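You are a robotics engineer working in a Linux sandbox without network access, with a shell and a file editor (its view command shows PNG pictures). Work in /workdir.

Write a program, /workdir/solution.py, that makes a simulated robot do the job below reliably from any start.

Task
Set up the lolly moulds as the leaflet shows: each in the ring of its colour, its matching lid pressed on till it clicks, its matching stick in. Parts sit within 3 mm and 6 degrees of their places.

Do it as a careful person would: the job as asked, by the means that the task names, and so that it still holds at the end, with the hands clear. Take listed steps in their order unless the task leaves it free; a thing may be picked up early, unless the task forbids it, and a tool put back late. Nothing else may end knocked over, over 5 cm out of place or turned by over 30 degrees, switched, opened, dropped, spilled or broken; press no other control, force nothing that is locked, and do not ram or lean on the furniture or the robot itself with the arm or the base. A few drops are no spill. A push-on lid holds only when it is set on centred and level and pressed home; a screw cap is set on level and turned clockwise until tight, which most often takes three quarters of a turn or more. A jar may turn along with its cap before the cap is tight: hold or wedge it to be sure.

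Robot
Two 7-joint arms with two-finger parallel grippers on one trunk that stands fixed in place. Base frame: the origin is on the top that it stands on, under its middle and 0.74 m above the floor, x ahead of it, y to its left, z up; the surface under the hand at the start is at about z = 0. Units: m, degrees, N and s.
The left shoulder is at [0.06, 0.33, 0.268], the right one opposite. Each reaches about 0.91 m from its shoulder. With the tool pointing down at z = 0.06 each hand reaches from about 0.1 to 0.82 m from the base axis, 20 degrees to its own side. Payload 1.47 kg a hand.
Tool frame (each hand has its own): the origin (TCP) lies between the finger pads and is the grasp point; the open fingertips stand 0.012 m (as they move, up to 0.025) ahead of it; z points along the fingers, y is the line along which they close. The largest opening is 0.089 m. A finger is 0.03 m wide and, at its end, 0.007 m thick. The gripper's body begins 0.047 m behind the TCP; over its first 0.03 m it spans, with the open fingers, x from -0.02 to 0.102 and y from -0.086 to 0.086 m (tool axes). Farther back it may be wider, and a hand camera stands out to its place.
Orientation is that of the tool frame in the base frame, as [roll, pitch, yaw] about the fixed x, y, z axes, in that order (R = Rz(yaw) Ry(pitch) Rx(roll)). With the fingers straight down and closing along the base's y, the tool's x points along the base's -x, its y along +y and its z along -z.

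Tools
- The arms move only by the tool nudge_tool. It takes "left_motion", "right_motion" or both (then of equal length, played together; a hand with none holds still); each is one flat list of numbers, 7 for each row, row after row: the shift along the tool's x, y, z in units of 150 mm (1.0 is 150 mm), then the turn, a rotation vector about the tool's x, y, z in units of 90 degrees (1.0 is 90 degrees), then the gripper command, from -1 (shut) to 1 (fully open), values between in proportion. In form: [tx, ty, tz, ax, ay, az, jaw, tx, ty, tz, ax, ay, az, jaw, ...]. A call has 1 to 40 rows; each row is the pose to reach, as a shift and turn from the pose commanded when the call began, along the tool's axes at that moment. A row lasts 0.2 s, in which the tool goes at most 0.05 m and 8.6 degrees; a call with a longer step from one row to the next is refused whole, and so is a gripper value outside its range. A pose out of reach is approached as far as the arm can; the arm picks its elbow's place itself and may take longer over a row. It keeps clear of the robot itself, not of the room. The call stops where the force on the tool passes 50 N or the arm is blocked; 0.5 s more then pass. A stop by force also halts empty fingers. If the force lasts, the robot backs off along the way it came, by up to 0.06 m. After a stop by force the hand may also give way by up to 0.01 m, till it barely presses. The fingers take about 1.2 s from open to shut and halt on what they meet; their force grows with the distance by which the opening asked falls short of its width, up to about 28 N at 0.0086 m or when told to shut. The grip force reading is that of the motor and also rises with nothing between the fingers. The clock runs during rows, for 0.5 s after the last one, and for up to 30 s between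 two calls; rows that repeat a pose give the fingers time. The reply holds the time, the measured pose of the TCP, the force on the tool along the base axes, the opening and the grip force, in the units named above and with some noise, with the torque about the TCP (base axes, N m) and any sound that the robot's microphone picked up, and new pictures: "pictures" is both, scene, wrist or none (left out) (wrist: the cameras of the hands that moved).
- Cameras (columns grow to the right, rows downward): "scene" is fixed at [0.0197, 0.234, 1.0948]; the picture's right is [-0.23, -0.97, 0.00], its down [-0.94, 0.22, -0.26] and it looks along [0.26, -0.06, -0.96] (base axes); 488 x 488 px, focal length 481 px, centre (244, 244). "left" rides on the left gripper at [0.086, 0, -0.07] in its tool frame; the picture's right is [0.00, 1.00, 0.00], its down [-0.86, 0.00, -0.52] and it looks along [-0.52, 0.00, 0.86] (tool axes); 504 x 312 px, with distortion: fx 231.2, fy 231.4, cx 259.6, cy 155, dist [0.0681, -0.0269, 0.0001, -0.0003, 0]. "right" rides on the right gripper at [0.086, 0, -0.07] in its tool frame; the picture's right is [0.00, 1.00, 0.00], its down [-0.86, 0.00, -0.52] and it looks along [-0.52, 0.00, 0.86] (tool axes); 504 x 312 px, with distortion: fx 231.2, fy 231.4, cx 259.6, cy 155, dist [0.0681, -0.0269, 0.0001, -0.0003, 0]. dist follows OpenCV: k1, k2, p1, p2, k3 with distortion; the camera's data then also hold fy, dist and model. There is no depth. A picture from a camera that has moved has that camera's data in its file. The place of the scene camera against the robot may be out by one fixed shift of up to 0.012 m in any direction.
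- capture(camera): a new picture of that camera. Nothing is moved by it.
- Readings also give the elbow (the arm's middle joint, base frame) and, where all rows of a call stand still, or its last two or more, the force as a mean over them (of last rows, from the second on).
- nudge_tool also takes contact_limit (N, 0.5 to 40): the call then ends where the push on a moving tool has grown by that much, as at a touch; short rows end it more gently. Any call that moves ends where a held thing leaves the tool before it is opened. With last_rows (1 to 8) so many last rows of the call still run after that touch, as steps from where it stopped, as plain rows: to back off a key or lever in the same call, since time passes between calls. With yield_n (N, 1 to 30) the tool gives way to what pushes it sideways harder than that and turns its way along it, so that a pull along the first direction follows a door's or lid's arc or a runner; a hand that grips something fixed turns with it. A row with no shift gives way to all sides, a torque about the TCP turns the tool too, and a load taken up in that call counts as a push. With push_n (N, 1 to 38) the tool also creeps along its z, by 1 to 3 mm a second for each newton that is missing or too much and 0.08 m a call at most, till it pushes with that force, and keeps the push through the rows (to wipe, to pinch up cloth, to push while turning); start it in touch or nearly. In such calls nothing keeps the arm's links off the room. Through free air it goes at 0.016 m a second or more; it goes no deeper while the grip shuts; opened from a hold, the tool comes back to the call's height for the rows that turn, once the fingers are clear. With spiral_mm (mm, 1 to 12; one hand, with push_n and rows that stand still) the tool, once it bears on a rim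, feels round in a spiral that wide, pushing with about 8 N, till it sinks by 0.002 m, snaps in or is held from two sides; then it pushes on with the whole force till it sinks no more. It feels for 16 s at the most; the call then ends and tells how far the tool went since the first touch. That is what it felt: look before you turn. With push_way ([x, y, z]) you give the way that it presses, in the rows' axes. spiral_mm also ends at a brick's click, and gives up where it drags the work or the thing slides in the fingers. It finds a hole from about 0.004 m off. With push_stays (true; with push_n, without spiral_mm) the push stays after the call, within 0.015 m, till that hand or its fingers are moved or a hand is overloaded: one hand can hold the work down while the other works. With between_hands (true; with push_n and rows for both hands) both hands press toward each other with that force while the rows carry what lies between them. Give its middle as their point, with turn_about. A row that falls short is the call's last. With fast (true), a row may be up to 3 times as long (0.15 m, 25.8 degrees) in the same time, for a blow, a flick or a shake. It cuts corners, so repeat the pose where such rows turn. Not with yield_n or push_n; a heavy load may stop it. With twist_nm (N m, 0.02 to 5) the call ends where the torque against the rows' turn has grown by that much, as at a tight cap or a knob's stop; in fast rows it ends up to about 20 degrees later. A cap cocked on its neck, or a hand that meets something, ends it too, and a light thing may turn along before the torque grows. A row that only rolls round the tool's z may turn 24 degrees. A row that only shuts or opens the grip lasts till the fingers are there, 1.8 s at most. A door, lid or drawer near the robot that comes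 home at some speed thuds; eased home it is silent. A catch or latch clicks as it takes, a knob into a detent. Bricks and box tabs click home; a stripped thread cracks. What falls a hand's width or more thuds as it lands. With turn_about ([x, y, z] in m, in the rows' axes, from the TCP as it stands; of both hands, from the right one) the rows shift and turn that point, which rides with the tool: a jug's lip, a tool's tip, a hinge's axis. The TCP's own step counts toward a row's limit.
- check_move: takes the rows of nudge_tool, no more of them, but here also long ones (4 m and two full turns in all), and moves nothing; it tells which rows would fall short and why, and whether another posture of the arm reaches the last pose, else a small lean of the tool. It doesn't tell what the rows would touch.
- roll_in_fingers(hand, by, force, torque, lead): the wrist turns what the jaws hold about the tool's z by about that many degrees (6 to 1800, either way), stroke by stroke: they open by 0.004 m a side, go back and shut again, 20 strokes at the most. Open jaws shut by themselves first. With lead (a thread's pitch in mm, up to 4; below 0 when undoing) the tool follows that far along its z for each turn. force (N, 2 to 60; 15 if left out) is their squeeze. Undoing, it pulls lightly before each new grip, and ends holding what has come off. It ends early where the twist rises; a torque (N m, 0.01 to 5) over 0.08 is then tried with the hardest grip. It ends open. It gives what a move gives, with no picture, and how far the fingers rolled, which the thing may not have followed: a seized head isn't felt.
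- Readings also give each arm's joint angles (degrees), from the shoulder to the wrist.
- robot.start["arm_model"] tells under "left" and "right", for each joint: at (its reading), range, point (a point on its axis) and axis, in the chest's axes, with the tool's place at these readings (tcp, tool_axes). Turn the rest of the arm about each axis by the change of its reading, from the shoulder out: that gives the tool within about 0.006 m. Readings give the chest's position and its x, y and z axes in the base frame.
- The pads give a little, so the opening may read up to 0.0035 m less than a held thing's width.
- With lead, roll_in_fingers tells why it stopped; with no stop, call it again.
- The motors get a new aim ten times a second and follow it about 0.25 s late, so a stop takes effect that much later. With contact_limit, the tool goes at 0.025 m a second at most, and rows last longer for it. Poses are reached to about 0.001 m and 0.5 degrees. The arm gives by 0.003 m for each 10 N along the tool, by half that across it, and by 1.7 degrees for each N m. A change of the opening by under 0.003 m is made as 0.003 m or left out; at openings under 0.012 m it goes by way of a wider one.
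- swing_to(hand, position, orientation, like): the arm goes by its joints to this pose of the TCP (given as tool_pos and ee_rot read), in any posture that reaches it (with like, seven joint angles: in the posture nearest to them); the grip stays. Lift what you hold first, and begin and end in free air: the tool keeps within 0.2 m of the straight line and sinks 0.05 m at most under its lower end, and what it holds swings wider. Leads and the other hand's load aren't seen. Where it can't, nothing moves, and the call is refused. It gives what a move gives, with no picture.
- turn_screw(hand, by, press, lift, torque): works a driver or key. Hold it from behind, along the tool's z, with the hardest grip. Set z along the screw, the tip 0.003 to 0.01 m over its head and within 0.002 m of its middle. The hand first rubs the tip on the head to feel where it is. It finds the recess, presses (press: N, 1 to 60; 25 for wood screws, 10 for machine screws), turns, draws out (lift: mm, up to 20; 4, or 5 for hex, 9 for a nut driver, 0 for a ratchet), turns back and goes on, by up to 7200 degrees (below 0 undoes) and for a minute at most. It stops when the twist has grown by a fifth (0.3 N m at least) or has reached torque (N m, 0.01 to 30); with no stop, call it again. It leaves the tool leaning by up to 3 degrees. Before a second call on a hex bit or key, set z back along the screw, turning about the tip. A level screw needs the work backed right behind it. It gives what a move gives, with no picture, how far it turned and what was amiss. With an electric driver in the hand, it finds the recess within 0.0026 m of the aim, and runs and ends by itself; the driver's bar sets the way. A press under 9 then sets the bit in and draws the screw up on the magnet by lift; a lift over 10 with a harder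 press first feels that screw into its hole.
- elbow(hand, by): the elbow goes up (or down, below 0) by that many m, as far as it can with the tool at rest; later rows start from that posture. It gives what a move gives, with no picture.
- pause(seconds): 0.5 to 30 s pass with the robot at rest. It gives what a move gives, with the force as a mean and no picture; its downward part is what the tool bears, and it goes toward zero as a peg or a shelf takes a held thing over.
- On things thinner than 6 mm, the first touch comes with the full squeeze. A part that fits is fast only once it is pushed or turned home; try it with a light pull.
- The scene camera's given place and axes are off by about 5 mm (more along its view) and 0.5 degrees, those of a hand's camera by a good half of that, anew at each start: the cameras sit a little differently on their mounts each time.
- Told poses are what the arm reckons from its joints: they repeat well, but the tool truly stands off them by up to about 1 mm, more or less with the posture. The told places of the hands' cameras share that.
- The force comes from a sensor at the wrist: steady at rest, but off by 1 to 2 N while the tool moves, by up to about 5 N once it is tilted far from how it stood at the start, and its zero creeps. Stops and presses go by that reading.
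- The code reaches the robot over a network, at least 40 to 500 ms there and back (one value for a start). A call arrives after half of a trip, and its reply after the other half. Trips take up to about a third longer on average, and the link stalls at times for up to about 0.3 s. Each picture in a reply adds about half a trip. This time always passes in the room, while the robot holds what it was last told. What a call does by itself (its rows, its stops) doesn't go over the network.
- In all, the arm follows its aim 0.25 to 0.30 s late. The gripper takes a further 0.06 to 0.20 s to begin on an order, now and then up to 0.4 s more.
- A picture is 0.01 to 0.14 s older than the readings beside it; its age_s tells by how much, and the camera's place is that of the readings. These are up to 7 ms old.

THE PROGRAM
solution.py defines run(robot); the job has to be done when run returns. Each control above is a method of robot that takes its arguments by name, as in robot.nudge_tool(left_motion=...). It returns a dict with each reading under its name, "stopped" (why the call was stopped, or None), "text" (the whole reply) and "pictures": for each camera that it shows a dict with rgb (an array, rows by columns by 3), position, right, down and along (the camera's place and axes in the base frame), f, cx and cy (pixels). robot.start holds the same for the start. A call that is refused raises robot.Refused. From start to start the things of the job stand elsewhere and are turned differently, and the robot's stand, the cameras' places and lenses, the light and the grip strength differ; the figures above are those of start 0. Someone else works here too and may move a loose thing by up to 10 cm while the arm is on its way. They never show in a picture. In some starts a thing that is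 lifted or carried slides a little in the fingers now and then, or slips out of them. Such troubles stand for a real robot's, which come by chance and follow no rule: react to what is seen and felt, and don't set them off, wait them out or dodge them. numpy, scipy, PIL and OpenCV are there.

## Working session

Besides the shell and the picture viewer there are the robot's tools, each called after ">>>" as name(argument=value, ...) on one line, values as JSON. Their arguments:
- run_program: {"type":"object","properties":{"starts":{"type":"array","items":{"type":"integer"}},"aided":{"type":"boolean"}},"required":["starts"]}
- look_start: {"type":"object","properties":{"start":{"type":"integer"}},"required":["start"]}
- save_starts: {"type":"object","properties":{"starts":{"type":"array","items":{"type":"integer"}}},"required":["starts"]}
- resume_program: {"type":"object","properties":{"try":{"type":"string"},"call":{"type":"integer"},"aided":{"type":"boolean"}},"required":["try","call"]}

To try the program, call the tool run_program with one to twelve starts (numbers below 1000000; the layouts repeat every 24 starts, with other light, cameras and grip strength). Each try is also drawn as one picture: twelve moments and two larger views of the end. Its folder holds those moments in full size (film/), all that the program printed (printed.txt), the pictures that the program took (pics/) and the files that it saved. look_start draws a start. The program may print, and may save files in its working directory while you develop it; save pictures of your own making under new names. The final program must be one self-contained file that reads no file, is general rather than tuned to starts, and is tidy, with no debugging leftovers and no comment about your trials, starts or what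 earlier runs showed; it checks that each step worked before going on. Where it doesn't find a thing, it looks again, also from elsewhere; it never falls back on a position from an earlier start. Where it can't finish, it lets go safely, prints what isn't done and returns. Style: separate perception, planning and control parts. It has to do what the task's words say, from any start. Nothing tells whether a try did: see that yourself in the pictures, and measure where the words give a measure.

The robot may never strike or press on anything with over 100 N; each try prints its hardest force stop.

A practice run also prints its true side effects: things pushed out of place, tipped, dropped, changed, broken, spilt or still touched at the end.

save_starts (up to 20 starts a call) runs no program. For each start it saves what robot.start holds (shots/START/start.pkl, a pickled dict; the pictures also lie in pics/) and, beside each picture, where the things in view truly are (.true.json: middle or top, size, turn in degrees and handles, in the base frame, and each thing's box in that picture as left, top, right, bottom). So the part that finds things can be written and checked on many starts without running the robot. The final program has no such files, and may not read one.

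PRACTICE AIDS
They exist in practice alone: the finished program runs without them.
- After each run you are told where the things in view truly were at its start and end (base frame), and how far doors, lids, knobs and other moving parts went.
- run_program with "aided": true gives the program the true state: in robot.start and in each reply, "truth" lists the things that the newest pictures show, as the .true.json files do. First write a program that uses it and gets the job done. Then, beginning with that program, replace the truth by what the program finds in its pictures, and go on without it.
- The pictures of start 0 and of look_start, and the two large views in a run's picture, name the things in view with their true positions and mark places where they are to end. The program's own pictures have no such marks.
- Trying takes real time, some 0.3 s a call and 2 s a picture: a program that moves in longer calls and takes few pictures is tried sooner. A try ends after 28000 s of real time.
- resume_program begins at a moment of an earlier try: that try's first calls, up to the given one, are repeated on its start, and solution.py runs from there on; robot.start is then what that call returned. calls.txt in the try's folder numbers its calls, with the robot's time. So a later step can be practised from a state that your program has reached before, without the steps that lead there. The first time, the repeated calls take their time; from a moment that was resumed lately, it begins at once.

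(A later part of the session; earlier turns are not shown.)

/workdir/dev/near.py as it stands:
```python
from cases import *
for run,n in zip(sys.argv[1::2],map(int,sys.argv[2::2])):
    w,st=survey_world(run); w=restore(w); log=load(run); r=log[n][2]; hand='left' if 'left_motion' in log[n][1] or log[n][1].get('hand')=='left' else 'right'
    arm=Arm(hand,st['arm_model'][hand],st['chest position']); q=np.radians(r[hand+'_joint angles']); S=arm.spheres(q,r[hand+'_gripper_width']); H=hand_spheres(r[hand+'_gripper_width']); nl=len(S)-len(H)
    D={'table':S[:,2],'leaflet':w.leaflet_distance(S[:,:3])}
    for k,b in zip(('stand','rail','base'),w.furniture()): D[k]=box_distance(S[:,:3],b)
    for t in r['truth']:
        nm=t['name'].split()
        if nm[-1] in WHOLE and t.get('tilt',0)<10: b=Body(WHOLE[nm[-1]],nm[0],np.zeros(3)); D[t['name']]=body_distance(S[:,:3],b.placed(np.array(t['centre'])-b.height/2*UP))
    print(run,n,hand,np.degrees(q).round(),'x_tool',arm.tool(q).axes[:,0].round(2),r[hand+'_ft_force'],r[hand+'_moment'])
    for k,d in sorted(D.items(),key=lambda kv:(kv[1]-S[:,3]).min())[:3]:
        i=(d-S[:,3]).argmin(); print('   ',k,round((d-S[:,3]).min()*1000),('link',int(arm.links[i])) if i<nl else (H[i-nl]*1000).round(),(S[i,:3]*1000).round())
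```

```bash
cd /workdir && sed -n 355,427p src/10_model.py && sed -n 1,175p src/30_planning.py
```

```text
    def spheres(self, posture, opening):
        """Spheres (x, y, z, radius) that cover the arm and its hand."""
        tool, hand = self.tool(posture), hand_spheres(opening)
        hand[:, :3] = tool.position + hand[:, :3] @ tool.axes.T
        return np.vstack([np.column_stack([self.link_centres(posture[None])[0], self.radii]), hand])

    def alike(self, one, another):
        """Whether two postures put the elbow, the forearm and the tool at nearly the same places."""
        pair = np.array([one, another])
        positions, axes = self.tools(pair)
        return (np.linalg.norm(np.subtract(*self.link_centres(pair)), axis=1)[self.links > 2].max() < 0.035
                and np.linalg.norm(np.subtract(*positions)) < 0.005 and np.abs(np.subtract(*axes)).max() < 0.03)

    def room_in_joints(self, postures):
        return np.minimum(postures - self.low, self.high - postures).min(-1)

    def solutions(self, positions, axes):
        """Postures within the joint ranges for some tool poses, and the pose that each belongs to.

        With the last joint fixed, the wrist's middle is known and the rest follows in closed form.
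        """
        last = np.radians(np.arange(-168, 169, 4.0))
        owner = np.repeat(np.arange(len(positions)), len(last))
        q7 = np.tile(last, len(positions))
        hand = axes[owner] @ TOOL_AT_ZERO @ about(2, -q7)
        wrist = positions[owner] - hand @ WRIST - self.shoulder
        upper, fore = np.linalg.norm(UPPER_ARM), np.linalg.norm(FOREARM)
        bend = ((wrist ** 2).sum(1) - upper ** 2 - fore ** 2) / (2 * upper * fore)
        q4 = np.arccos(np.clip(bend, -1, 1)) + angle_between(UPPER_ARM / upper, FOREARM / fore)
        from_forearm = about(1, -q4) @ UPPER_ARM + FOREARM
        from_hand = np.einsum("nji,nj->ni", hand, wrist)
        lean = from_forearm[:, 2] / np.hypot(from_hand[:, 0], from_hand[:, 2])
        exists = (np.abs(bend) < 0.985) & (np.abs(lean) < 1)
        postures = []
        for flip in (1, -1):
            q6 = flip * np.arccos(np.clip(lean, -1, 1)) - np.arctan2(from_hand[:, 0], from_hand[:, 2])
            seen = np.einsum("nij,nj->ni", about(1, q6), from_hand)
            q5 = np.arctan2(0, from_forearm[:, 0]) - np.arctan2(seen[:, 1], seen[:, 0])
            top = hand @ about(1, -q6) @ about(2, -q5) @ about(1, -q4)
            for back in (1, -1):
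                q1 = np.arctan2(back * top[:, 1, 2], back * top[:, 0, 2])
                q2 = back * np.arccos(np.clip(top[:, 2, 2], -1, 1))
                q3 = np.arctan2(back * top[:, 2, 1], -back * top[:, 2, 0])
                postures.append(np.column_stack([q1, q2, q3, q4, q5, q6, q7]))
        postures = np.vstack(postures) * self.signs
        postures = (postures - self.low) % (2 * np.pi) + self.low
        good = np.tile(exists, 4) & (self.room_in_joints(postures) > np.radians(4))
        return postures[good], np.tile(owner, 4)[good]

    def follow(self, postures, positions, axes, rounds=3):
        """The postures that the least joint motion leads to near tool poses, and how far they miss."""
        for _ in range(rounds):
            links, shifts = self.frames(postures)
            pivots = np.einsum("njab,jb->nja", links[:, 1:], self.pivots) + shifts[:, 1:]
            ways = np.stack([links[:, j + 1, :, 1 if j % 2 else 2] * self.signs[j] for j in range(7)], 1)
            jacobian = np.concatenate([np.cross(ways, pivots[:, 6:] - pivots), ways], 2)
            off = Rotation.from_matrix(axes @ (links[:, 7] @ TOOL_AT_ZERO).transpose(0, 2, 1)).as_rotvec()
            error = np.hstack([positions - pivots[:, 6], off])
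            normal = jacobian.transpose(0, 2, 1) @ jacobian + 1e-5 * np.eye(6)
            step = (jacobian @ np.linalg.solve(normal, error[..., None]))[..., 0]
            postures = postures + step / np.maximum(1, np.abs(step).max(1, keepdims=True) / 0.4)
        return postures, np.linalg.norm(self.tools(postures)[0] - positions, axis=1)


def wrist_family(postures):
    """0 for a wrist that is bent the usual way, else 1 or -1 by the way that the forearm is rolled over."""
    return np.where(postures[..., 5] > np.radians(-15), 0, np.sign(postures[..., 4]))


MAST = np.array([(*point, radius) for a, b, radius in MAST_CAPSULES for point in beads(a, b, 0.025)])
MAST_PLATE = Box(Pose(np.array([-0.025, 0.0, 0.104]), np.eye(3)), np.array([0.098, 0.026, 0.011]))


# ======================================================================================
# Planning: clear postures, strokes and routes
# ======================================================================================

PARK = np.radians([12, 10, 0, 47, 0, 123, 0])
JOINT_LEVERS = np.array([0.6, 0.6, 0.4, 0.45, 0.25, 0.25, 0.12])
JOINT_COSTS = np.array([0.3, 0.3, 0.3, 0.3, 0.3, 0.3, 0.12])
ROBOT_MARGIN = 0.008
OTHER_ARM_MARGIN = 0.008
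LEAST_GAP = 0.002
ROUTE_MARGIN = 0.012
HEADINGS = np.radians(np.arange(0, 360, 15))
# By so much the fingers are opened wider than a part: as a rule, and where there is little room.
PLAY, TIGHT_PLAY = 0.018, 0.008
CARRY_HEIGHT = 0.145
STAND_BACK = {"mould": 0.0, "lid": 0.03, "stick": 0.035}
WRISTS = (0, 1, -1)
# Costs: of a plan that needs no bettering, of a pick that a stopover should replace, of each radian of a grasp's tilt.
EASY, CRAMPED, TILT_COST = 6.0, 11.0, 4.0
# How far from upright a part may be let go on the table, in degrees: it then stands, or lies ready for another turn.
RELEASE_TILTS = {"mould": (0, 85), "lid": (0, 25, 40, 52, 146, 180, 90), "stick": (90, 60)}
TOPPLES_AT = np.radians(55)
# How far the tool may lean from straight down, and how far the line along which it closes may slope.
MOST_LEAN, MOST_SLOPE = np.radians(72), np.radians(33)

# A grasp: how high on the part's axis the fingertips cross it, how wide the part is there, how far the tool
# is tilted against the axis, how far toward the fingers' lower corner and behind their ends the crossing lies,
# whether the part can be seated when held so, how far the fingers are spun from closing across the axis, and the play.
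Grasp = namedtuple("Grasp", "tip width tilt aside depth seats spin play", defaults=[0.0, 0.0, False, 0.0, PLAY])
Plan = namedtuple("Plan", "cost hand grasp wrist")

# A stroke is the tool's way between a work pose and a posture over it, as a list of shifts from the work pose.
Stroke = namedtuple("Stroke", "cost work way posture")


def either_way(*degrees):
    return [sign * np.radians(angle) for angle in degrees for sign in (1, -1)]


GRASPS = {
    "mould": [
        *(Grasp(0.056, 0.042, tilt, seats=True) for tilt in [0.0, *either_way(20, 35, 45, 58)]),
        *(Grasp(0.061, 0.042, tilt, depth=0.008) for tilt in either_way(72, 85, 100)),
        *(Grasp(0.058, 0.040, tilt) for tilt in either_way(125, 140)),
        *(Grasp(0.0375, 0.075, np.pi / 2, depth=0.008, spin=spin) for spin in either_way(90))],
    "lid": [
        *(Grasp(0.0147 + 0.007 * abs(np.sin(tilt)), 0.016, tilt, aside=0.008, seats=abs(tilt) < 0.4)
          for tilt in [0.0, *either_way(12, 22, 35, 45)]),
        *(Grasp(0.007, 0.048, tilt, depth=0.008) for tilt in either_way(*range(35, 180, 12))),
        *(Grasp(0.007, 0.014, np.pi / 2, depth=depth, spin=spin)
          for depth in (-0.011, -0.0155, -0.019) for spin in either_way(90))],
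    "stick": [
        Grasp(0.072, 0.013, 0.0, seats=True),
        *(Grasp(0.080, 0.013, tilt, aside=0.007, seats=True) for tilt in either_way(20, 35, 45, 55, 65)),
        *(Grasp(0.087, 0.013, tilt, depth=0.003) for tilt in either_way(83, 97)),
        *(Grasp(tip, 0.006, tilt, depth=0.002) for tip in (0.048, 0.034) for tilt in either_way(83, 97))]}
ODD_GRASPS = {
    "mould": [Grasp(tip, min(0.032 + 0.16 * tip, 0.042), tilt, depth=0.004)
              for tip in np.arange(-0.004, 0.081, 0.012) for tilt in either_way(55, 72, 90, 108, 125)],
    "lid": [Grasp(0.007, 0.048, tilt, depth=0.003) for tilt in either_way(*range(0, 181, 15))],
    "stick": [Grasp(tip, 0.006 if tip < 0.051 else 0.02 if tip < 0.084 else 0.013, tilt, aside=0.006, depth=0.002)
              for tip in np.arange(0.012, 0.105, 0.009) for tilt in either_way(55, 72, 90, 108, 125)]}
TIGHT_GRASPS = {name: [grasp._replace(play=TIGHT_PLAY) for grasp in GRASPS[name] + ODD_GRASPS[name]] for name in WHOLE}


def body_distance(points, body):
    """The distance to a body whose pieces are taken as cylinders."""
    along = (points - body.foot) @ body.axis
    across = np.sqrt(np.maximum(((points - body.foot) ** 2).sum(-1) - along ** 2, 0))
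    gaps = [np.maximum(across - max(radius for _, radius in piece),
                       np.maximum(piece[0][0] - along, along - piece[-1][0])) for piece in body.shape.pieces]
    return np.min(gaps, 0)


def sphere_gaps(centres, radii, others, other_radii):
    """For each row of spheres, the least gap to the other spheres."""
    squares = ((centres ** 2).sum(-1)[..., None] + (others ** 2).sum(-1)[..., None, :]
               - 2 * centres @ np.swapaxes(others, -1, -2))
    return (np.sqrt(np.maximum(squares, 0)) - radii[:, None] - other_radii).min((-1, -2))


class Space:
    """The room as one arm meets it, with a given opening of its hand and perhaps a load."""

    def __init__(self, world, arm, other_arm, opening, load, skip, margin, room_margin):
        self.world, self.arm, self.margin, self.room_margin = world, arm, margin, room_margin
        self.robot = np.vstack([other_arm + [0, 0, 0, OTHER_ARM_MARGIN], MAST])
        self.gripper = hand_spheres(opening)
        self.guarded = np.vstack([self.gripper, HAND_GUARD])
        self.laden = self.gripper if load is None else np.vstack([self.gripper, load.spheres()])
        self.boxes = world.furniture()
        self.bodies = [body for key, body in world.bodies.items() if key not in skip and body.shape is not RING]

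    def thing_distance(self, points):
        """The distance from points to the table and the things on it."""
        distance = np.minimum(points[..., 2], 0.12)
        low = points[..., 2] < 0.22
        if low.any():
            gaps = [box_distance(points[low], box) for box in self.boxes]
            gaps += [body_distance(points[low], body) for body in self.bodies]
            distance[low] = np.min(gaps + [distance[low]], 0)
        return distance

    def room_distance(self, points):
        world = self.world
        return np.min([world.leaflet_distance(points), points[..., 1] - world.side_wall,
                       world.far_wall - points[..., 0]], 0)

    def _gaps(self, centres, radii):
        plate = box_distance(centres, MAST_PLATE)
        return np.min([(self.thing_distance(centres) - radii).min(-1) - self.margin,
                       (self.room_distance(centres) - radii).min(-1) - self.room_margin,
                       (plate - radii).min(-1) - ROBOT_MARGIN,
                       sphere_gaps(centres, radii, self.robot[:, :3], self.robot[:, 3]) - ROBOT_MARGIN], 0)

    def hand_gaps(self, positions, axes, laden=False):
        spheres = self.laden if laden else self.gripper
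        return self._gaps(positions[:, None] + spheres[:, :3] @ axes.transpose(0, 2, 1), spheres[:, 3])

    def arm_gaps(self, postures):
        """How far the arm's links stay from the room, and its far links and hand from its near ones."""
        arm = self.arm
        centres = arm.link_centres(postures)
        positions, axes = arm.tools(postures)
        hand = positions[:, None] + self.guarded[:, :3] @ axes.transpose(0, 2, 1)
        guard = hand[:, len(self.gripper):]
        moving, near, far = arm.links > 1, arm.links < 3, arm.links > 4
        own = np.min([sphere_gaps(centres[:, far], arm.radii[far], centres[:, near], arm.radii[near]),
                      sphere_gaps(hand, self.guarded[:, 3], centres[:, ~far], arm.radii[~far]),
                      sphere_gaps(guard, HAND_GUARD[:, 3], self.robot[:, :3], self.robot[:, 3])], 0)
        return np.minimum(self._gaps(centres[:, moving], arm.radii[moving]), own - ROBOT_MARGIN)

    def gaps(self, postures):
        return np.minimum(self.arm_gaps(postures), self.hand_gaps(*self.arm.tools(postures), laden=True))

    def posture_costs(self, postures, present):
        """Favours an upright and bent elbow, a straight wrist, room in the joints and little travel."""
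        swivel = np.abs(postures[:, 2] * np.sin(postures[:, 1])) + 0.5 * np.abs(postures[:, 4])
        cramped = np.maximum(0, 1 - self.arm.room_in_joints(postures) / np.radians(25)) ** 2
        stretched = crowding(postures[:, 3] - np.radians(25), np.radians(30))
        return swivel + 2 * cramped + stretched + 0.5 * np.abs(postures - present) @ JOINT_COSTS

    def repeat_cost(self, pose):
        """Makes a new attempt at a step differ from those before it."""
        return 5.0 * sum(arm is self.arm and np.linalg.norm(pose.position - tried.position) < 0.02
                         and np.abs(pose.axes - tried.axes).max() < 0.28 for arm, tried in self.world.tried)

    def strokes(self, poses, ways, present, wrist=0):
        """The feasible strokes to some work poses with one family of the wrist, best first.

        For each pose, ways lists shifts from it, in order, up to the top of the stroke.
        """
        positions = np.array([pose.position for pose in poses])
        axes = np.array([pose.axes for pose in poses])
        ways = np.array(ways, float)
        corners = np.concatenate([np.zeros_like(ways[:, :1]), ways], 1)
        shifts = np.concatenate([np.linspace(a, b, 4)[1:] for a, b in
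                                 zip(corners.transpose(1, 0, 2), ways.transpose(1, 0, 2))])
        hand_gaps = self.hand_gaps(positions, axes)
        if hand_gaps.max() <= LEAST_GAP:
            return []
        hand_gaps = np.min([hand_gaps] + [self.hand_gaps(positions + shift, axes) for shift in shifts], 0)
        allowed = np.clip(self.hand_gaps(positions, axes, laden=True) - 0.002, -0.004 - self.room_margin, 0)
        for shift in shifts[2:]:
            hand_gaps[self.hand_gaps(positions + shift, axes, laden=True) < allowed] = 0
        usable = np.flatnonzero(hand_gaps > LEAST_GAP)
        if not len(usable):
            return []
        postures, owners = self.arm.solutions(positions[usable], axes[usable])
        kept = (wrist_family(postures) == wrist) & (np.abs(postures[:, 2]) < np.radians(130))
        postures, owners = postures[kept], usable[owners[kept]]
        costs = crowding(hand_gaps, 0.025) + [self.repeat_cost(pose) for pose in poses]
        costs = costs[owners] + self.posture_costs(postures, present)
        order = np.argsort(costs)
```

```bash
cd /workdir && cat src/40_control.py src/45_motion.py
```

```text
# ======================================================================================
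# Control: the robot's calls
# ======================================================================================

ROW_SHIFT, ROW_TURN = 0.15, np.pi / 2
STEP_SHIFT, STEP_TURN = 0.035, np.radians(7.5)
TOUCH_STEP, TOUCH_FORCE = 0.004, 4.0
MOST_ROWS = 40
LONGEST_ROUTE = 48


class Setback(Exception):
    """A step did not go as planned; the job takes stock and tries again."""


class Control:
    """Sends moves. Keeps the latest readings, the opening that each hand was last told and counts of events."""

    def __init__(self, robot):
        self.robot = robot
        self.reading = robot.start
        self.jaws = {hand: FULL_OPENING for hand in HANDS}
        self.clicks = self.knocks = 0

    def tool(self, hand):
        return Pose(np.array(self.reading[hand + "_tool_pos"], float),
                    Rotation.from_euler("xyz", self.reading[hand + "_ee_rot"], degrees=True).as_matrix())

    def posture(self, hand):
        return np.radians(self.reading[hand + "_joint angles"])

    def opening(self, hand):
        return self.reading[hand + "_gripper_width"]

    def picture(self, hand):
        return self.robot.capture(camera=hand)["pictures"][hand]

    def wait(self):
        self.reading = self.robot.pause(seconds=1.0)

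    def swing(self, hand, pose, posture):
        """A joint move; False if it was refused."""
        angles = Rotation.from_matrix(pose.axes).as_euler("xyz", degrees=True)
        try:
            self.reading = self.robot.swing_to(hand=hand, position=pose.position.tolist(),
                                               orientation=angles.tolist(), like=np.degrees(posture).tolist())
        except self.robot.Refused:
            return False
        self._check_free()
        return True

    def glide(self, hand, *poses):
        """Moves the tool through free air, in straight lines through some poses.

        Rows count from the pose last commanded, which a push leaves off the true one; a second move makes up for that.
        """
        for way in (poses, poses[-1:]):
            self._nudge(hand, self._rows(hand, way, STEP_SHIFT))
            log('glide err', ((self.tool(hand).position - poses[-1].position) * 1000).round(1), np.degrees(Rotation.from_matrix(self.tool(hand).axes @ poses[-1].axes.T).as_rotvec()).round(1))  # DEV
            self._check_free()
            if np.linalg.norm(self.tool(hand).position - poses[-1].position) < 0.006:
                return
        raise Setback("a move fell short")

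    def feel(self, hand, *poses):
        """Moves the tool slowly through some poses, and stops at a touch."""
        self._nudge(hand, self._rows(hand, poses, TOUCH_STEP), contact_limit=TOUCH_FORCE)
        log('feel err', ((self.tool(hand).position - poses[-1].position) * 1000).round(1), np.degrees(Rotation.from_matrix(self.tool(hand).axes @ poses[-1].axes.T).as_rotvec()).round(1))  # DEV

    def grip(self, hand, opening):
        """Drives the fingers to an opening, waits for them and gives the opening that they came to."""
        if opening != self.jaws[hand]:
            self.jaws[hand] = opening
            self._nudge(hand, [np.zeros(6)])
        return self.opening(hand)

    def push(self, hand, force):
        """Presses downward with that force, from a touch."""
        way = self.tool(hand).axes.T @ -UP
        options = {"push_way": way.tolist()} if way[2] < 0.99 else {}
        self._nudge(hand, [np.zeros(6)] * 5, push_n=force, **options)

    def _check_free(self):
        """Makes sure that nothing has stopped a move through free air."""
        if reason := self.reading["stopped"]:
            self.knocks += "force" in reason
            raise Setback(reason)

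    def _rows(self, hand, poses, step):
        start = self.tool(hand)
        rows = [np.zeros(6)]
        for pose in poses:
            row = np.append((pose.position - start.position) @ start.axes,
                            Rotation.from_matrix(start.axes.T @ pose.axes).as_rotvec())
            change = row - rows[-1]
            count = int(max(np.linalg.norm(change[:3]) / step, np.linalg.norm(change[3:]) / STEP_TURN)) + 1
            rows += list(np.linspace(rows[-1], row, min(count, MOST_ROWS // len(poses)) + 1)[1:])
        return rows[1:]

    def _nudge(self, hand, rows, **options):
        jaw = np.clip(2 * self.jaws[hand] / FULL_OPENING - 1, -1, 1)
        motion = [float(value) for row in rows for value in (*row[:3] / ROW_SHIFT, *row[3:] / ROW_TURN, jaw)]
        try:
            self.reading = self.robot.nudge_tool(**{hand + "_motion": motion}, **options)
        except self.robot.Refused as refusal:
            raise Setback(f"a move was refused: {refusal}")
        self.clicks += any(sound in str(self.reading.get("heard")) for sound in ("snap", "click"))


# What a hand holds: the grasp, the part in the tool frame, and the stroke by which it was taken.
Load = namedtuple("Load", "grasp part origin")


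class Motion:
    """Moves the working arm, and its load if it has one, along clear ways."""

    def __init__(self, control, arms, world):
        self.control, self.arms, self.world = control, arms, world
        self.hand = "right"
        self.load = None
        self.way_out = []

    def tool(self):
        return self.control.tool(self.hand)

    def posture(self):
        return self.control.posture(self.hand)

    def spheres(self, hand):
        return self.arms[hand].spheres(self.control.posture(hand), self.control.opening(hand))

    def space(self):
        """The room for the working arm as things stand. It keeps more distance after each setback."""
        part = self.load and self.load.part
        margin = ROUTE_MARGIN + 0.002 * np.clip(len(self.world.tried) - 2, 0, 6)
        return Space(self.world, self.arms[self.hand], self.spheres(other_hand(self.hand)),
                     self.control.opening(self.hand), part, {part and part.key}, margin, margin)

    def holds(self):
        """Whether the fingers are still kept apart by the load."""
        return self.control.opening(self.hand) > 0.4 * self.load.grasp.width

    def travel(self, goal):
        """Takes the arm to a posture; False if there is no way."""
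        arm, space, route = self.arms[self.hand], self.space(), []
        for _ in range(LONGEST_ROUTE):
            present = self.posture()
            if arm.alike(present, goal):
                return True
            route = route or space.route(present, goal)
            if route is None:
                log('no route', self.hand, np.degrees(present).round(), np.degrees(goal).round(), space.gaps(np.array([present, goal])).round(3))  # DEV
                return False
            posture, *route = space.pieces(present, route[0]) + route[1:]
            if not self._swing(space, posture):
                print('swing failed', self.hand, np.degrees(present).round(), np.degrees(posture).round(), np.degrees(self.posture()).round())  # DEV
                return False
            if np.abs(self.posture() - posture).max() > np.radians(10):
                route = []
        return False

    def _swing(self, space, posture):
        """One joint move. The robot may refuse one that tilts a load; the tool is then led along it by rows."""
        arm, present = self.arms[self.hand], self.posture()
        if self.control.swing(self.hand, arm.tool(posture), posture):
            return arm.alike(self.posture(), posture)
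        poses = [arm.tool(step) for step in np.linspace(present, posture, 5)[1:]]
        tilts = max(angle_between(pose.axes[2], self.tool().axes[2]) for pose in poses) > np.radians(8)
        if not (self.load and tilts and space.can_glide(present, poses)):
            return False
        for pose in poses:
            self.control.glide(self.hand, pose)
        log('special glided', np.degrees(posture).round(), np.degrees(self.posture()).round())  # DEV
        return True

    def reach(self, strokes):
        """Goes to the top of the best stroke that there is a way to."""
        for stroke in strokes[:30:5]:
            self.world.tried.append((self.arms[self.hand], stroke.work))
            if self.travel(stroke.posture):
                log('stroke', self.hand, round(stroke.cost, 2), np.degrees(stroke.posture).round())  # DEV
                return stroke
        raise Setback("there was no clear way for the arm")

    def work_with(self, hand):
        """Parks the other arm and makes this one the working one."""
        self.hand = other_hand(hand)
        self.travel(PARK)
        self.hand = hand

    def hover(self, stroke, work):
        """Goes down a stroke until the tool stands just short of the work pose."""
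        self.way_out = [work.shifted(shift) for shift in stroke.way]
        self.control.glide(self.hand, *self.way_out[-2::-1])

    def touch(self, stroke, work, beyond=0.0):
        """Feels its way from there to the work pose, or beyond it; gives how far short of it the tool stopped."""
        back = unit(stroke.way[0])
        self.way_out = [work.shifted(shift) for shift in stroke.way]
        self.control.feel(self.hand, self.way_out[0].shifted(-0.003 * back), work.shifted(-beyond * back))
        return (self.tool().position - work.position) @ back

    def leave(self):
        """Goes back to the top of the stroke that the tool is in, if it is in one."""
        height = self.tool().position[2]
        poses, self.way_out = [pose for pose in self.way_out[1:] if pose.position[2] > height + 0.002], []
        if poses:
            self.control.glide(self.hand, *poses)

    def release(self):
        """Opens the fingers, and gives the part where it was let go."""
        part = self.load.part.carried(self.tool())
        self.control.grip(self.hand, self.load.grasp.width + 0.85 * self.load.grasp.play)
        self.load = None
        return part
```

```bash
cd /workdir && cat src/50_job.py
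```

```text
# ======================================================================================
# The job: what to look at, and what to do in which order
# ======================================================================================

LOOK_ROUND = np.radians([-120, 0, 120])
VIEWPOINTS = (("right", 0.34, -0.2), ("left", 0.34, 0.22), ("right", 0.32, -0.44), ("left", 0.32, 0.44),
              ("right", 0.34, 0.0), ("right", 0.26, -0.6), ("right", 0.47, -0.1), ("left", 0.47, 0.15))
PRESS_FORCES = (26, 38)
# How far above its seat a part may come to a stop and still be in it, for it may have slid down in the fingers.
SEATED_WITHIN = {"mould": 0.015, "lid": 0.0085, "stick": 0.015}
STICK_SWINGS = [0.0, *either_way(2.5, 5)]
ATTEMPTS = 6
PASSES = 3
MOST_KNOCKS = 2


class Lookout:
    """Takes pictures with the hand cameras, and keeps what is known of the world up to date."""

    def __init__(self, motion, first_pictures):
        self.motion, self.world = motion, motion.world
        self.cameras = {hand: Camera(first_pictures[hand]) for hand in HANDS}
        self.doubted = np.zeros(3)

    def view(self):
        motion, hand = self.motion, self.motion.hand
        own = motion.spheres(hand)[:np.sum(motion.arms[hand].links < 5)]
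        return View(motion.control.picture(hand), self.cameras[hand], motion.tool(), motion.control.opening(hand),
                    np.vstack([own, motion.spheres(other_hand(hand)), MAST]))

    def look(self):
        """Takes a picture, sees how the load sits in the fingers, and makes sure that no other part has moved."""
        view, load = self.view(), self.motion.load
        if load:
            if not self.motion.holds():
                raise Setback("it slipped from the fingers")
            self.motion.load = load._replace(part=fit_held(view, load.part, load.grasp.tip, self.world))
            self.world.put(self.motion.load.part.carried(view.tool))
        if review(view, self.world, load and load.part.key):
            raise Setback("something has been moved")
        return view

    def look_round(self, hand, places):
        """Takes three pictures, turning the wrist between them, at the first place with room for it."""
        motion = self.motion
        if not motion.load:
            motion.work_with(hand)
        space, present = motion.space(), motion.posture()
        for place in places:
            poses = [Pose(np.array(place), downward(heading)) for heading in HEADINGS]
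            for stroke in space.strokes(poses, np.zeros((len(poses), 1, 3)), present)[:12:4]:
                postures = np.tile(stroke.posture, (len(LOOK_ROUND), 1))
                postures[:, 6] = LOOK_ROUND * (-1 if present[6] > 0 else 1)
                if stroke.cost < 4 and space.gaps(postures).min() > LEAST_GAP and motion.travel(postures[0]):
                    return [self.view() for posture in postures if motion.travel(posture)]
        return []

    def look_from(self, viewpoint):
        hand, x, y = viewpoint
        return self.look_round(hand, [(x + ahead, y, 0.3) for ahead in (0, 0.04, 0.08)])

    def look_over(self, point, hand=None, heights=(0.22,)):
        """Pictures from close over a point on the table; unless a hand is named, with the one on that side."""
        hand = hand or ("left" if point[1] > 0 else "right")
        away = unit((point - self.motion.arms[hand].shoulder) * [1, 1, 0])
        shifts = [far * way for far in (0, 0.05, 0.1, 0.15, 0.2) for way in (away, np.eye(3)[0], -away)]
        return self.look_round(hand, [np.append(point[:2], z) + shift for shift in shifts[2:] for z in heights])

    def survey(self):
        """Finds the room's limits and all the things, and learns how the cameras sit."""
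        views = self.look_from(VIEWPOINTS[0]) + self.look_from(VIEWPOINTS[1])
        measure_room(views, self.world)
        take_stock(views, self.world)
        for viewpoint in VIEWPOINTS[2:]:
            if self.world.missing():
                views += self.look_from(viewpoint)
                take_stock(views, self.world)
        if not self.world.rings():
            raise Setback("the stand was not found")
        for hand in (self.motion.hand, other_hand(self.motion.hand)):
            views += self.look_over(self.world.stand_middle(), hand)
            calibrate(self.cameras[hand], [view for view in views if view.camera is self.cameras[hand]], self.world)
        take_stock(views, self.world)

    def search(self, key):
        """Looks for a part in any pose: from over its last place, then from one viewpoint after another."""
        last = self.world.strays.pop(key, None)
        views = [] if last is None else self.look_over(last)
        may_sit = key[0] != "lid" and self.world.can_seat(key)
        for viewpoint in (*VIEWPOINTS, None):
            self.sight_stand(views)
            if may_sit and sits(views, self.world.seat(resting(*key)), self.world):
                return self.world.put_seated(resting(*key))
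            if views and (part := find_anyhow(views, key, self.world)):
                return self.inspect(part, views) if part.tilt else self.world.put(part)
            views += self.look_from(viewpoint) if viewpoint else []

    def inspect(self, part, views):
        """Looks at a fallen part from as low as there is room, where its outline tells more of how it lies."""
        self.world.put(part)
        views = views + self.look_over(part.middle, heights=(0.1, 0.14, 0.18, 0.22))
        self.world.lose(part)
        self.world.put(find_anyhow(views, part.key, self.world) or part)

    def sight(self, view, part):
        """Measures where a part is that should be near its known place.

        That place stands if the view is too flat to tell, or if it was doubted before and a search bore it out.
        """
        if unit(part.middle - view.position)[2] > -0.5:
            return part
        fit = refine([view], [part], TURNING_ON_TABLE, self.world)
        log('sight', part.key, ((fit.bodies[0].foot - part.foot) * 1000).round(1), round(fit.support, 2), fit.in_sight, (fit.bodies[0].foot * 1000).round(1))  # DEV
        if fit.support > 0.55 and fit.in_sight >= 20:
            self.world.put(*fit.bodies)
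            return fit.bodies[0]
        if np.linalg.norm(part.middle - self.doubted) < 0.004:
            return part
        self.doubted = part.middle
        self.world.lose(part)
        raise Setback("it is not where it was")

    def sight_stand(self, views):
        """Measures where the stand is, if enough of it is in sight; False if it has been moved."""
        world = self.world
        fit = refine(views, world.stand(), TURNING_ON_TABLE, world, (8, 4, 2))
        log('stand', ((fit.bodies[0].foot - world.stand()[0].foot) * 1000).round(1), round(fit.support, 2), fit.in_sight)  # DEV
        if fit.in_sight < STAND_IN_SIGHT:
            return True
        if fit.support < 0.5:
            find_stand(views, world)
            return False
        world.put(*fit.bodies)
        return True

    def sight_seat(self, view, part):
        """Measures where the stand is, and what the part is to sit on."""
        world = self.world
        if not self.sight_stand([view]):
            raise Setback("the stand is not where it was")
        if part.name != "mould":
            base = world.bodies[SEATED_ON[part.name], part.colour]
            fit = fit_seated([view], base, world)
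            log('base', base.key, ((fit.bodies[0].foot - base.foot) * 1000).round(1), round(fit.support, 2), fit.in_sight, 'to ring', ((fit.bodies[0].foot - world.bodies['ring', base.colour].foot) * 1000).round(1)[:2])  # DEV
            if base.name == "mould" and fit.support < 0.3 and fit.in_sight >= 24:
                world.lose(base)
                raise Setback("its mould does not stand straight")
            world.put(*fit.bodies)
        return world.seat(part)

    def confirm(self, views, key):
        """Gives up a seated part if it is seen not to be there. For a lid its click counts."""
        part = self.world.bodies[key]
        if sits(views, part, self.world) is False and part.name != "lid":
            self.world.lose(part)
            raise Setback("it is not seen in its place")


class Job:
    def __init__(self, robot):
        start = robot.start
        arms = {hand: Arm(hand, start["arm_model"][hand], start["chest position"]) for hand in HANDS}
        self.world = World()
        self.control = Control(robot)
        self.planner = Planner(self.world, arms, self.control.posture)
        self.motion = Motion(self.control, arms, self.world)
        self.lookout = Lookout(self.motion, start["pictures"])
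        spheres = self.motion.spheres("right")
        self.world.side_wall = min(self.world.side_wall, (spheres[:, 1] - spheres[:, 3]).min() - 0.005)

    def pick(self, part, plan):
        """Takes a part, looking at it from above and again from just short of it."""
        motion, lookout, grasp = self.motion, self.lookout, plan.grasp
        motion.work_with(plan.hand)
        stroke = motion.reach(self.planner.picks(plan.hand, part, grasp, plan.wrist))
        aim = part.whole().carried(stroke.work.inverse())
        self.control.grip(plan.hand, grasp.width + grasp.play)
        view = lookout.look()
        if colour_share(view, part, self.world) is not None:
            part = lookout.sight(view, part)
        motion.hover(stroke, aligned(stroke.work.axes, aim, part))
        part = lookout.sight(lookout.look(), part)
        work = aligned(stroke.work.axes, aim, part)
        short = motion.touch(stroke, work)
        if short > 0.003 or abs(self.control.grip(plan.hand, 0.0) - grasp.width) > 0.005:
            self.world.lose(part)
            raise Setback("the fingers did not close on it")
        taken = part.carried(motion.tool().inverse())
        taken.foot[1], taken.axis[1] = aim.foot[1], aim.axis[1]
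        log('held', self.control.opening(plan.hand), (taken.foot * 1000).round(1), np.degrees(taken.axis[:2]).round(1))  # DEV
        motion.load = Load(grasp, aim.placed(taken.foot, unit(taken.axis)), stroke._replace(work=work))
        motion.leave()

    def seat(self):
        """Puts the load in its place, if this hand can do so with this grasp."""
        motion, lookout, (grasp, part, _) = self.motion, self.lookout, self.motion.load
        strokes = grasp.seats and self.world.can_seat(part.key) and self.planner.placings(
            motion.hand, part, grasp, wrist_family(motion.posture()), self.world.seat(part))
        if not strokes:
            return
        stroke = motion.reach(strokes)
        target = lookout.sight_seat(lookout.look(), part)
        clicks = self.control.clicks
        self.insert(stroke, target)
        if part.name == "lid":
            self.press_home(clicks)
        motion.release()
        self.world.put_seated(part)
        motion.leave()
        lookout.confirm([lookout.view()], part.key)

    def insert(self, stroke, target):
        """Feels the load into its seat.

        A stick may have swung in the fingers, which the camera can hardly see. So some swings are tried;
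        if none of them fits, the stick has to be laid down and taken afresh.
        """
        motion, (grasp, part, _) = self.motion, self.motion.load
        for swing in STICK_SWINGS if part.name == "stick" else [0.0]:
            work = aligned(stroke.work.axes, swung(part, grasp, swing), target)
            motion.hover(stroke, work)
            short = motion.touch(stroke, work, 0.003)
            log('high', round(short * 1000, 1))  # DEV
            if not motion.holds():
                raise Setback("it slipped from the fingers")
            if short < SEATED_WITHIN[part.name]:
                return
            self.control.glide(motion.hand, motion.way_out[0])
        motion.load = motion.load._replace(grasp=grasp._replace(seats=part.name != "stick"))
        raise Setback("it did not go in")

    def press_home(self, clicks_before):
        for force in PRESS_FORCES:
            self.control.push(self.motion.hand, force)
            if self.control.clicks > clicks_before:
                return
        raise Setback("it did not click")

    def set_down(self):
        """Leaves the load at a stopover on the table, to be taken afresh."""
        motion, (grasp, part, origin) = self.motion, self.motion.load
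        for tilt in release_tilts(part.carried(origin.work)):
            if strokes := self.planner.stopover(motion.hand, part, grasp, wrist_family(motion.posture()), tilt):
                return self.lower(motion.reach(strokes))

    def put_back(self):
        self.lower(self.motion.reach([self.motion.load.origin]))

    def lower(self, stroke):
        """Goes gently down a stroke until the load rests, and lets go of it."""
        motion, part = self.motion, self.motion.load.part
        self.lookout.look()
        work = stroke.work.shifted(part.carried(stroke.work).foot - motion.load.part.carried(stroke.work).foot)
        gentle = stroke._replace(way=stroke.way[1:])
        motion.hover(gentle, work)
        motion.touch(gentle, work, 0.005)
        self.world.lose(motion.release())
        motion.leave()

    def let_go(self):
        """The last resort: lowers the load where it is, until it rests on something."""
        motion, tool = self.motion, self.motion.tool()
        motion.way_out = [tool, tool]
        self.control.feel(motion.hand, tool.shifted(-(motion.load.part.carried(tool).lowest + 0.005) * UP))
        self.world.lose(motion.release())
        motion.leave()

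    def attempt(self, key, step, *arguments):
        """Does a step. After a setback it notes a lost load, frees the fingers and draws the hand back."""
        motion, control = self.motion, self.control
        try:
            step(*arguments)
        except Setback as setback:
            print(f"{key[1]} {key[0]}: {setback}")
            control.wait()
            if motion.load and not motion.holds():
                self.world.lose(motion.load.part.carried(motion.tool()))
                motion.load = None
            with suppress(Setback):
                if not motion.load and control.jaws[motion.hand] == 0:
                    control.grip(motion.hand, control.opening(motion.hand) + PLAY)
                motion.leave()

    def set_up(self, key):
        """Tries to get one part seated, and ends with the hand empty."""
        world = self.world
        world.tried.clear()
        for _ in range(ATTEMPTS):
            for stray in {*world.strays, key} - set(world.bodies):
                self.attempt(stray, self.lookout.search, stray)
            if self.control.knocks >= MOST_KNOCKS:
                raise Setback("the arm keeps meeting something that it has not seen")
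            if key not in world.bodies or key in world.seated or not world.can_seat(key):
                return
            part = world.bodies[key]
            plan = self.planner.choose(part, self.motion.hand)
            log('==', key, (part.foot * 1000).round(), plan)  # DEV
            if plan is None:
                print(f"{key[1]} {key[0]}: out of reach for now")
                return
            if not plan.grasp.seats or plan.grasp.tilt or plan.wrist: log('special', key, part.foot.round(3), plan.hand, plan.wrist, round(np.degrees(plan.grasp.tilt)), plan.grasp.seats)  # DEV
            self.attempt(key, self.pick, part, plan)
            for step in (self.seat, self.seat, self.seat, self.set_down, self.set_down, self.put_back, self.let_go):
                if self.motion.load:
                    self.attempt(key, step)

    def to_do(self, name):
        """The parts of one kind whose turn it is, from the working hand's side of the table to the other."""
        world, side = self.world, self.motion.arms[self.motion.hand].side
        keys = [key for key in product([name], COLOURS) if key not in world.seated and world.can_seat(key)]
        return sorted(keys, key=lambda key: side * world.bodies[key].foot[1] if key in world.bodies else np.inf)

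    def run(self):
        """Follows the leaflet's steps in their order, and has a last look at the result."""
        self.lookout.survey()
        for steps in range(1, len(WHOLE) + 1):
            for name in list(WHOLE)[:steps] * PASSES:
                for key in self.to_do(name):
                    self.set_up(key)
        views = self.lookout.look_over(self.world.stand_middle(), self.motion.hand, (0.175, 0.22))
        self.lookout.sight_stand(views)
        for key in sorted(key for key in self.world.seated if key[0] == "stick"):
            self.attempt(key, self.lookout.confirm, views, key)
            self.set_up(key)

    def finish(self):
        with suppress(Setback):
            self.motion.travel(PARK)
        left = [f"{colour} {name}" for name in WHOLE for colour in COLOURS if (name, colour) not in self.world.seated]
        print("Not done: " + ", ".join(left) if left else "All six moulds are set up.")


def run(robot):
    job = Job(robot)
    try:
        job.run()
    except Setback as setback:
        print(f"Stopped: {setback}")
    job.finish()
```

```bash
cd /workdir && ls runs/027_start93 && grep -nE "^ *(9[6-9]|10[0-6])[ :]" runs/027_start93/calls.log | cut -c1-330
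```

```text
calls.log
calls.txt
film
film.png
log.pkl
pics
printed.txt
solution.py
155:96 166.8 cpu0.0 swing right {} [0.2543, -0.1527, 0.0998] 0.0178 [0.3, -0.2, -0.6]   
156:97 None cpu0.0 captu right {'camera': 'right'} None None None   
163:98 173.8 cpu0.8 swing right {} [0.2263, -0.0485, 0.1749] 0.0178 [-0.3, -0.8, -2.4]   
165:99 175.4 cpu0.0 nudge right {'right_motion': 1} [0.2263, -0.0484, 0.175] 0.0598 [-0.2, -0.8, -2.5]   
166:100 None cpu0.0 captu right {'camera': 'right'} None None None   
168:101 177.4 cpu0.0 nudge right {'right_motion': 6} [0.2347, -0.0729, 0.0494] 0.0598 [-5.1, 10.8, 19.0]   
170:102 178.2 cpu0.0 nudge right {'right_motion': 1} [0.2355, -0.0777, 0.0502] 0.0598 [-5.7, 13.8, 36.1]   
173:103 180.0 cpu0.0 pause right {'seconds': 1.0} [0.2368, -0.0849, 0.0488] 0.0598 [-3.2, 7.1, 35.0]   
174:104 181.0 cpu0.0 nudge right {'right_motion': 6} [0.2319, -0.0731, 0.0511] 0.0598 [-1.4, -1.4, -3.0] stopped in row 3 (right hand): the force on the tool passed its limit at 52 N (the readings are from after the stop) {'stops so far': '1, the hardest at 52 N'} 
179:105 184.3 cpu1.0 swing right {} [0.4062, -0.0238, 0.2501] 0.0598 [-1.1, 0.2, -2.2]  {'stops so far': '1, the hardest at 52 N'} 
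180:106 186.6 cpu0.0 swing right {} [0.4745, -0.242, 0.5526] 0.0598 [0.3, 0.1, -0.2]  {'stops so far': '1, the hardest at 52 N'}  LIKE-OFF [ 12.  10.   0.  47.   0. 123.   0.] [15.1, 10.0, -4.2, 47.0, 1.0, 122.9, -0.5]
```

```bash
cd /workdir && sed -n 150,185p runs/027_start93/calls.log | cut -c1-300; cd dev; python3 near.py 027_start93 101 027_start93 102 027_start93 103 027_start93 104 027_start88 424 027_start88 445
```

```text
      fallen ('mould', 'blue') [ 254.6 -152.8   18.7] [-0.26  0.96  0.06] 87
92 160.2 cpu0.3 swing right {} [0.2549, -0.1529, 0.0993] 0.0178 [0.4, 0.2, -0.1]   
93 None cpu0.0 captu right {'camera': 'right'} None None None   
94 163.5 cpu0.0 swing right {} [0.2544, -0.1527, 0.1001] 0.0178 [0.2, 0.0, -0.1]   
95 None cpu0.0 captu right {'camera': 'right'} None None None   
96 166.8 cpu0.0 swing right {} [0.2543, -0.1527, 0.0998] 0.0178 [0.3, -0.2, -0.6]   
97 None cpu0.0 captu right {'camera': 'right'} None None None   
      upright ('mould', 'blue') [ 260. -172.    0.] 0.11 567
      anyhow ('mould', 'blue') 0.22 [ 255. -153.   19.] 85 0.96 0.89 659
      anyhow ('mould', 'blue') 0.4 [ 255. -153.   18.] 84 0.95 0.89 659
      fallen ('mould', 'blue') [ 254.7 -152.9   18.1] [-0.26  0.96  0.08] 85
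      == ('mould', 'blue') [ 264. -189.   15.] Plan(cost=np.float64(5.978971542835552), hand='right', grasp=Grasp(tip=0.056, width=0.042, tilt=np.float64(-0.3490658503988659), aside=0.0, depth=0.0, seats=True, spin=0.0, play=0.018), wrist=0)
      special ('mould', 'blue') [ 0.264 -0.189  0.015] right 0 -20 True
98 173.8 cpu0.8 swing right {} [0.2263, -0.0485, 0.1749] 0.0178 [-0.3, -0.8, -2.4]   
      stroke right 3.88 [112.  28. -38. 110. -16. 104. 148.]
99 175.4 cpu0.0 nudge right {'right_motion': 1} [0.2263, -0.0484, 0.175] 0.0598 [-0.2, -0.8, -2.5]   
100 None cpu0.0 captu right {'camera': 'right'} None None None   
      sight ('mould', 'blue') [-0.2 -0.8  0. ] 1.0 86 [ 264.2 -189.8   14.9]
101 177.4 cpu0.0 nudge right {'right_motion': 6} [0.2347, -0.0729, 0.0494] 0.0598 [-5.1, 10.8, 19.0]   
      glide err [-1.2 11.5  5.1] [4.1 1.1 0.7]
102 178.2 cpu0.0 nudge right {'right_motion': 1} [0.2355, -0.0777, 0.0502] 0.0598 [-5.7, 13.8, 36.1]   
      glide err [-0.4  6.7  5.9] [3.3 1.  0.2]
  PRINT blue mould: a move fell short
103 180.0 cpu0.0 pause right {'seconds': 1.0} [0.2368, -0.0849, 0.0488] 0.0598 [-3.2, 7.1, 35.0]   
104 181.0 cpu0.0 nudge right {'right_motion': 6} [0.2319, -0.0731, 0.0511] 0.0598 [-1.4, -1.4, -3.0] stopped in row 3 (right hand): the force on the tool passed its limit at 52 N (the readings are from after the stop) {'stops so far': '1, the hardest at 52 N'} 
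  NOTE call 104 181.0 stopped in row 3 (right hand): the force on the tool passed its limit at 52 N (the readings are from after the stop) {'stops so far': '1, the hardest at 52 N'}
      glide err [   5.5  -23.9 -123.6] [3.9 1.4 0.2]
      == ('mould', 'blue') [ 264. -190.   15.] Plan(cost=np.float64(8.320287372907), hand='left', grasp=Grasp(tip=0.056, width=0.042, tilt=np.float64(-0.6108652381980153), aside=0.0, depth=0.0, seats=True, spin=0.0, play=0.018), wrist=0)
      special ('mould', 'blue') [ 0.264 -0.19   0.015] left 0 -35 True
105 184.3 cpu1.0 swing right {} [0.4062, -0.0238, 0.2501] 0.0598 [-1.1, 0.2, -2.2]  {'stops so far': '1, the hardest at 52 N'} 
106 186.6 cpu0.0 swing right {} [0.4745, -0.242, 0.5526] 0.0598 [0.3, 0.1, -0.2]  {'stops so far': '1, the hardest at 52 N'}  LIKE-OFF [ 12.  10.   0.  47.   0. 123.   0.] [15.1, 10.0, -4.2, 47.0, 1.0, 122.9, -0.5]
107 188.0 cpu0.2 swing left {} [0.4706, 0.0936, 0.5403] 0.0549 [0.7, 0.2, 0.1]  {'stops so far': '1, the hardest at 52 N'}  LIKE-OFF [ 24.   7.  -5.  59.  21. 108. -22.] [15.1, 6.8, 5.0, 59.1, 19.0, 107.4, -20.5]
108 189.4 cpu0.0 swing left {} [0.4362, -0.0209, 0.5487] 0.0549 [0.8, 0.4, 0.1]  {'stops so far': '1, the hardest at 52 N'}  LIKE-OFF [ 25.   4.   1.  70.  37.  94. -39.] [17.0, 4.2, 9.9, 69.7, 35.7, 94.0, -38.8]
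109 190.6 cpu0.0 swing left {} [0.4004, -0.1041, 0.568] 0.0549 [1.1, 0.7, 0.1]  {'stops so far': '1, the hardest at 52 N'}  LIKE-OFF [ 35.   1.  -3.  81.  54.  81. -58.] [19.0, 1.0, 13.2, 80.9, 53.9, 80.4, -57.8]
110 191.7 cpu0.0 swing left {} [0.3816, -0.1477, 0.5781] 0.0549 [0.5, 0.6, 1.0]  {'stops so far': '1, the hardest at 52 N'}  LIKE-OFF [ 29.  -1.   8.  89.  67.  70. -72.] [21.0, -1.1, 15.4, 88.8, 67.5, 70.7, -72.1]
111 192.8 cpu0.0 swing left {} [0.373, -0.175, 0.5761] 0.0549 [0.5, 0.6, 0.7]  {'stops so far': '1, the hardest at 52 N'}  LIKE-OFF [ 38.  -3.   3.  97.  81.  61. -86.] [23.1, -3.4, 17.1, 97.1, 81.4, 61.5, -86.2]
027_start93 101 right [110.  38. -36. 119. -10.  82. 150.] x_tool [ 0.13 -0.47  0.87] [-5.1, 10.8, 19.0] [1.79, 0.78, 0.01]
    table -54 ('link', 0) [  60. -330.   18.]
    green mould lid 18 [-11.  35.   5.   6.] [201. -82.  37.]
    stand 23 [   0.  -14. -110.   39.] [222.  23. 103.]
027_start93 102 right [110.  38. -36. 120. -10.  82. 150.] x_tool [ 0.13 -0.46  0.88] [-5.7, 13.8, 36.1] [3.47, 1.24, 0.17]
    table -54 ('link', 0) [  60. -330.   18.]
    green mould lid 18 [-11.  35.   5.   6.] [202. -87.  38.]
    stand 22 [   0.  -14. -110.   39.] [224.  19. 102.]
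027_start93 103 right [110.  38. -36. 120. -10.  82. 150.] x_tool [ 0.13 -0.45  0.88] [-3.2, 7.1, 35.0] [3.21, 1.37, 0.09]
    table -54 ('link', 0) [  60. -330.   18.]
    green mould lid 17 [-11.  35.   5.   6.] [203. -93.  37.]
    stand 21 [   0.  -14. -110.   39.] [226.  13. 100.]
027_start93 104 right [110.  38. -36. 119. -10.  83. 150.] x_tool [ 0.13 -0.47  0.87] [-1.4, -1.4, -3.0] [-0.3, -0.19, 0.14]
    table -54 ('link', 0) [  60. -330.   18.]
    green mould lid 15 [-11.  34.  17.   4.] [201. -91.  33.]
    stand 24 [  0.  18. -77.  30.] [197. -13.  88.]
027_start88 424 right [ 41.  32. -60. 150.   0. -10.  53.] x_tool [ 0.39 -0.72  0.57] [1.5, 0.0, 0.9] [0.11, 0.19, -0.12]
    table -54 ('link', 0) [  60. -330.   18.]
    rail 19 [  0.  18. -77.  30.] [ 436. -524.  108.]
    stand 61 ('link', 0) [  60. -330.   18.]
027_start88 445 right [ 40.  31. -58. 150.   4. -10.  49.] x_tool [ 0.39 -0.73  0.57] [1.0, -0.4, -0.3] [0.05, 0.12, -0.08]
    table -54 ('link', 0) [  60. -330.   18.]
    rail 18 [  0.  18. -77.  30.] [ 434. -524.  107.]
    stand 61 ('link', 0) [  60. -330.   18.]
```

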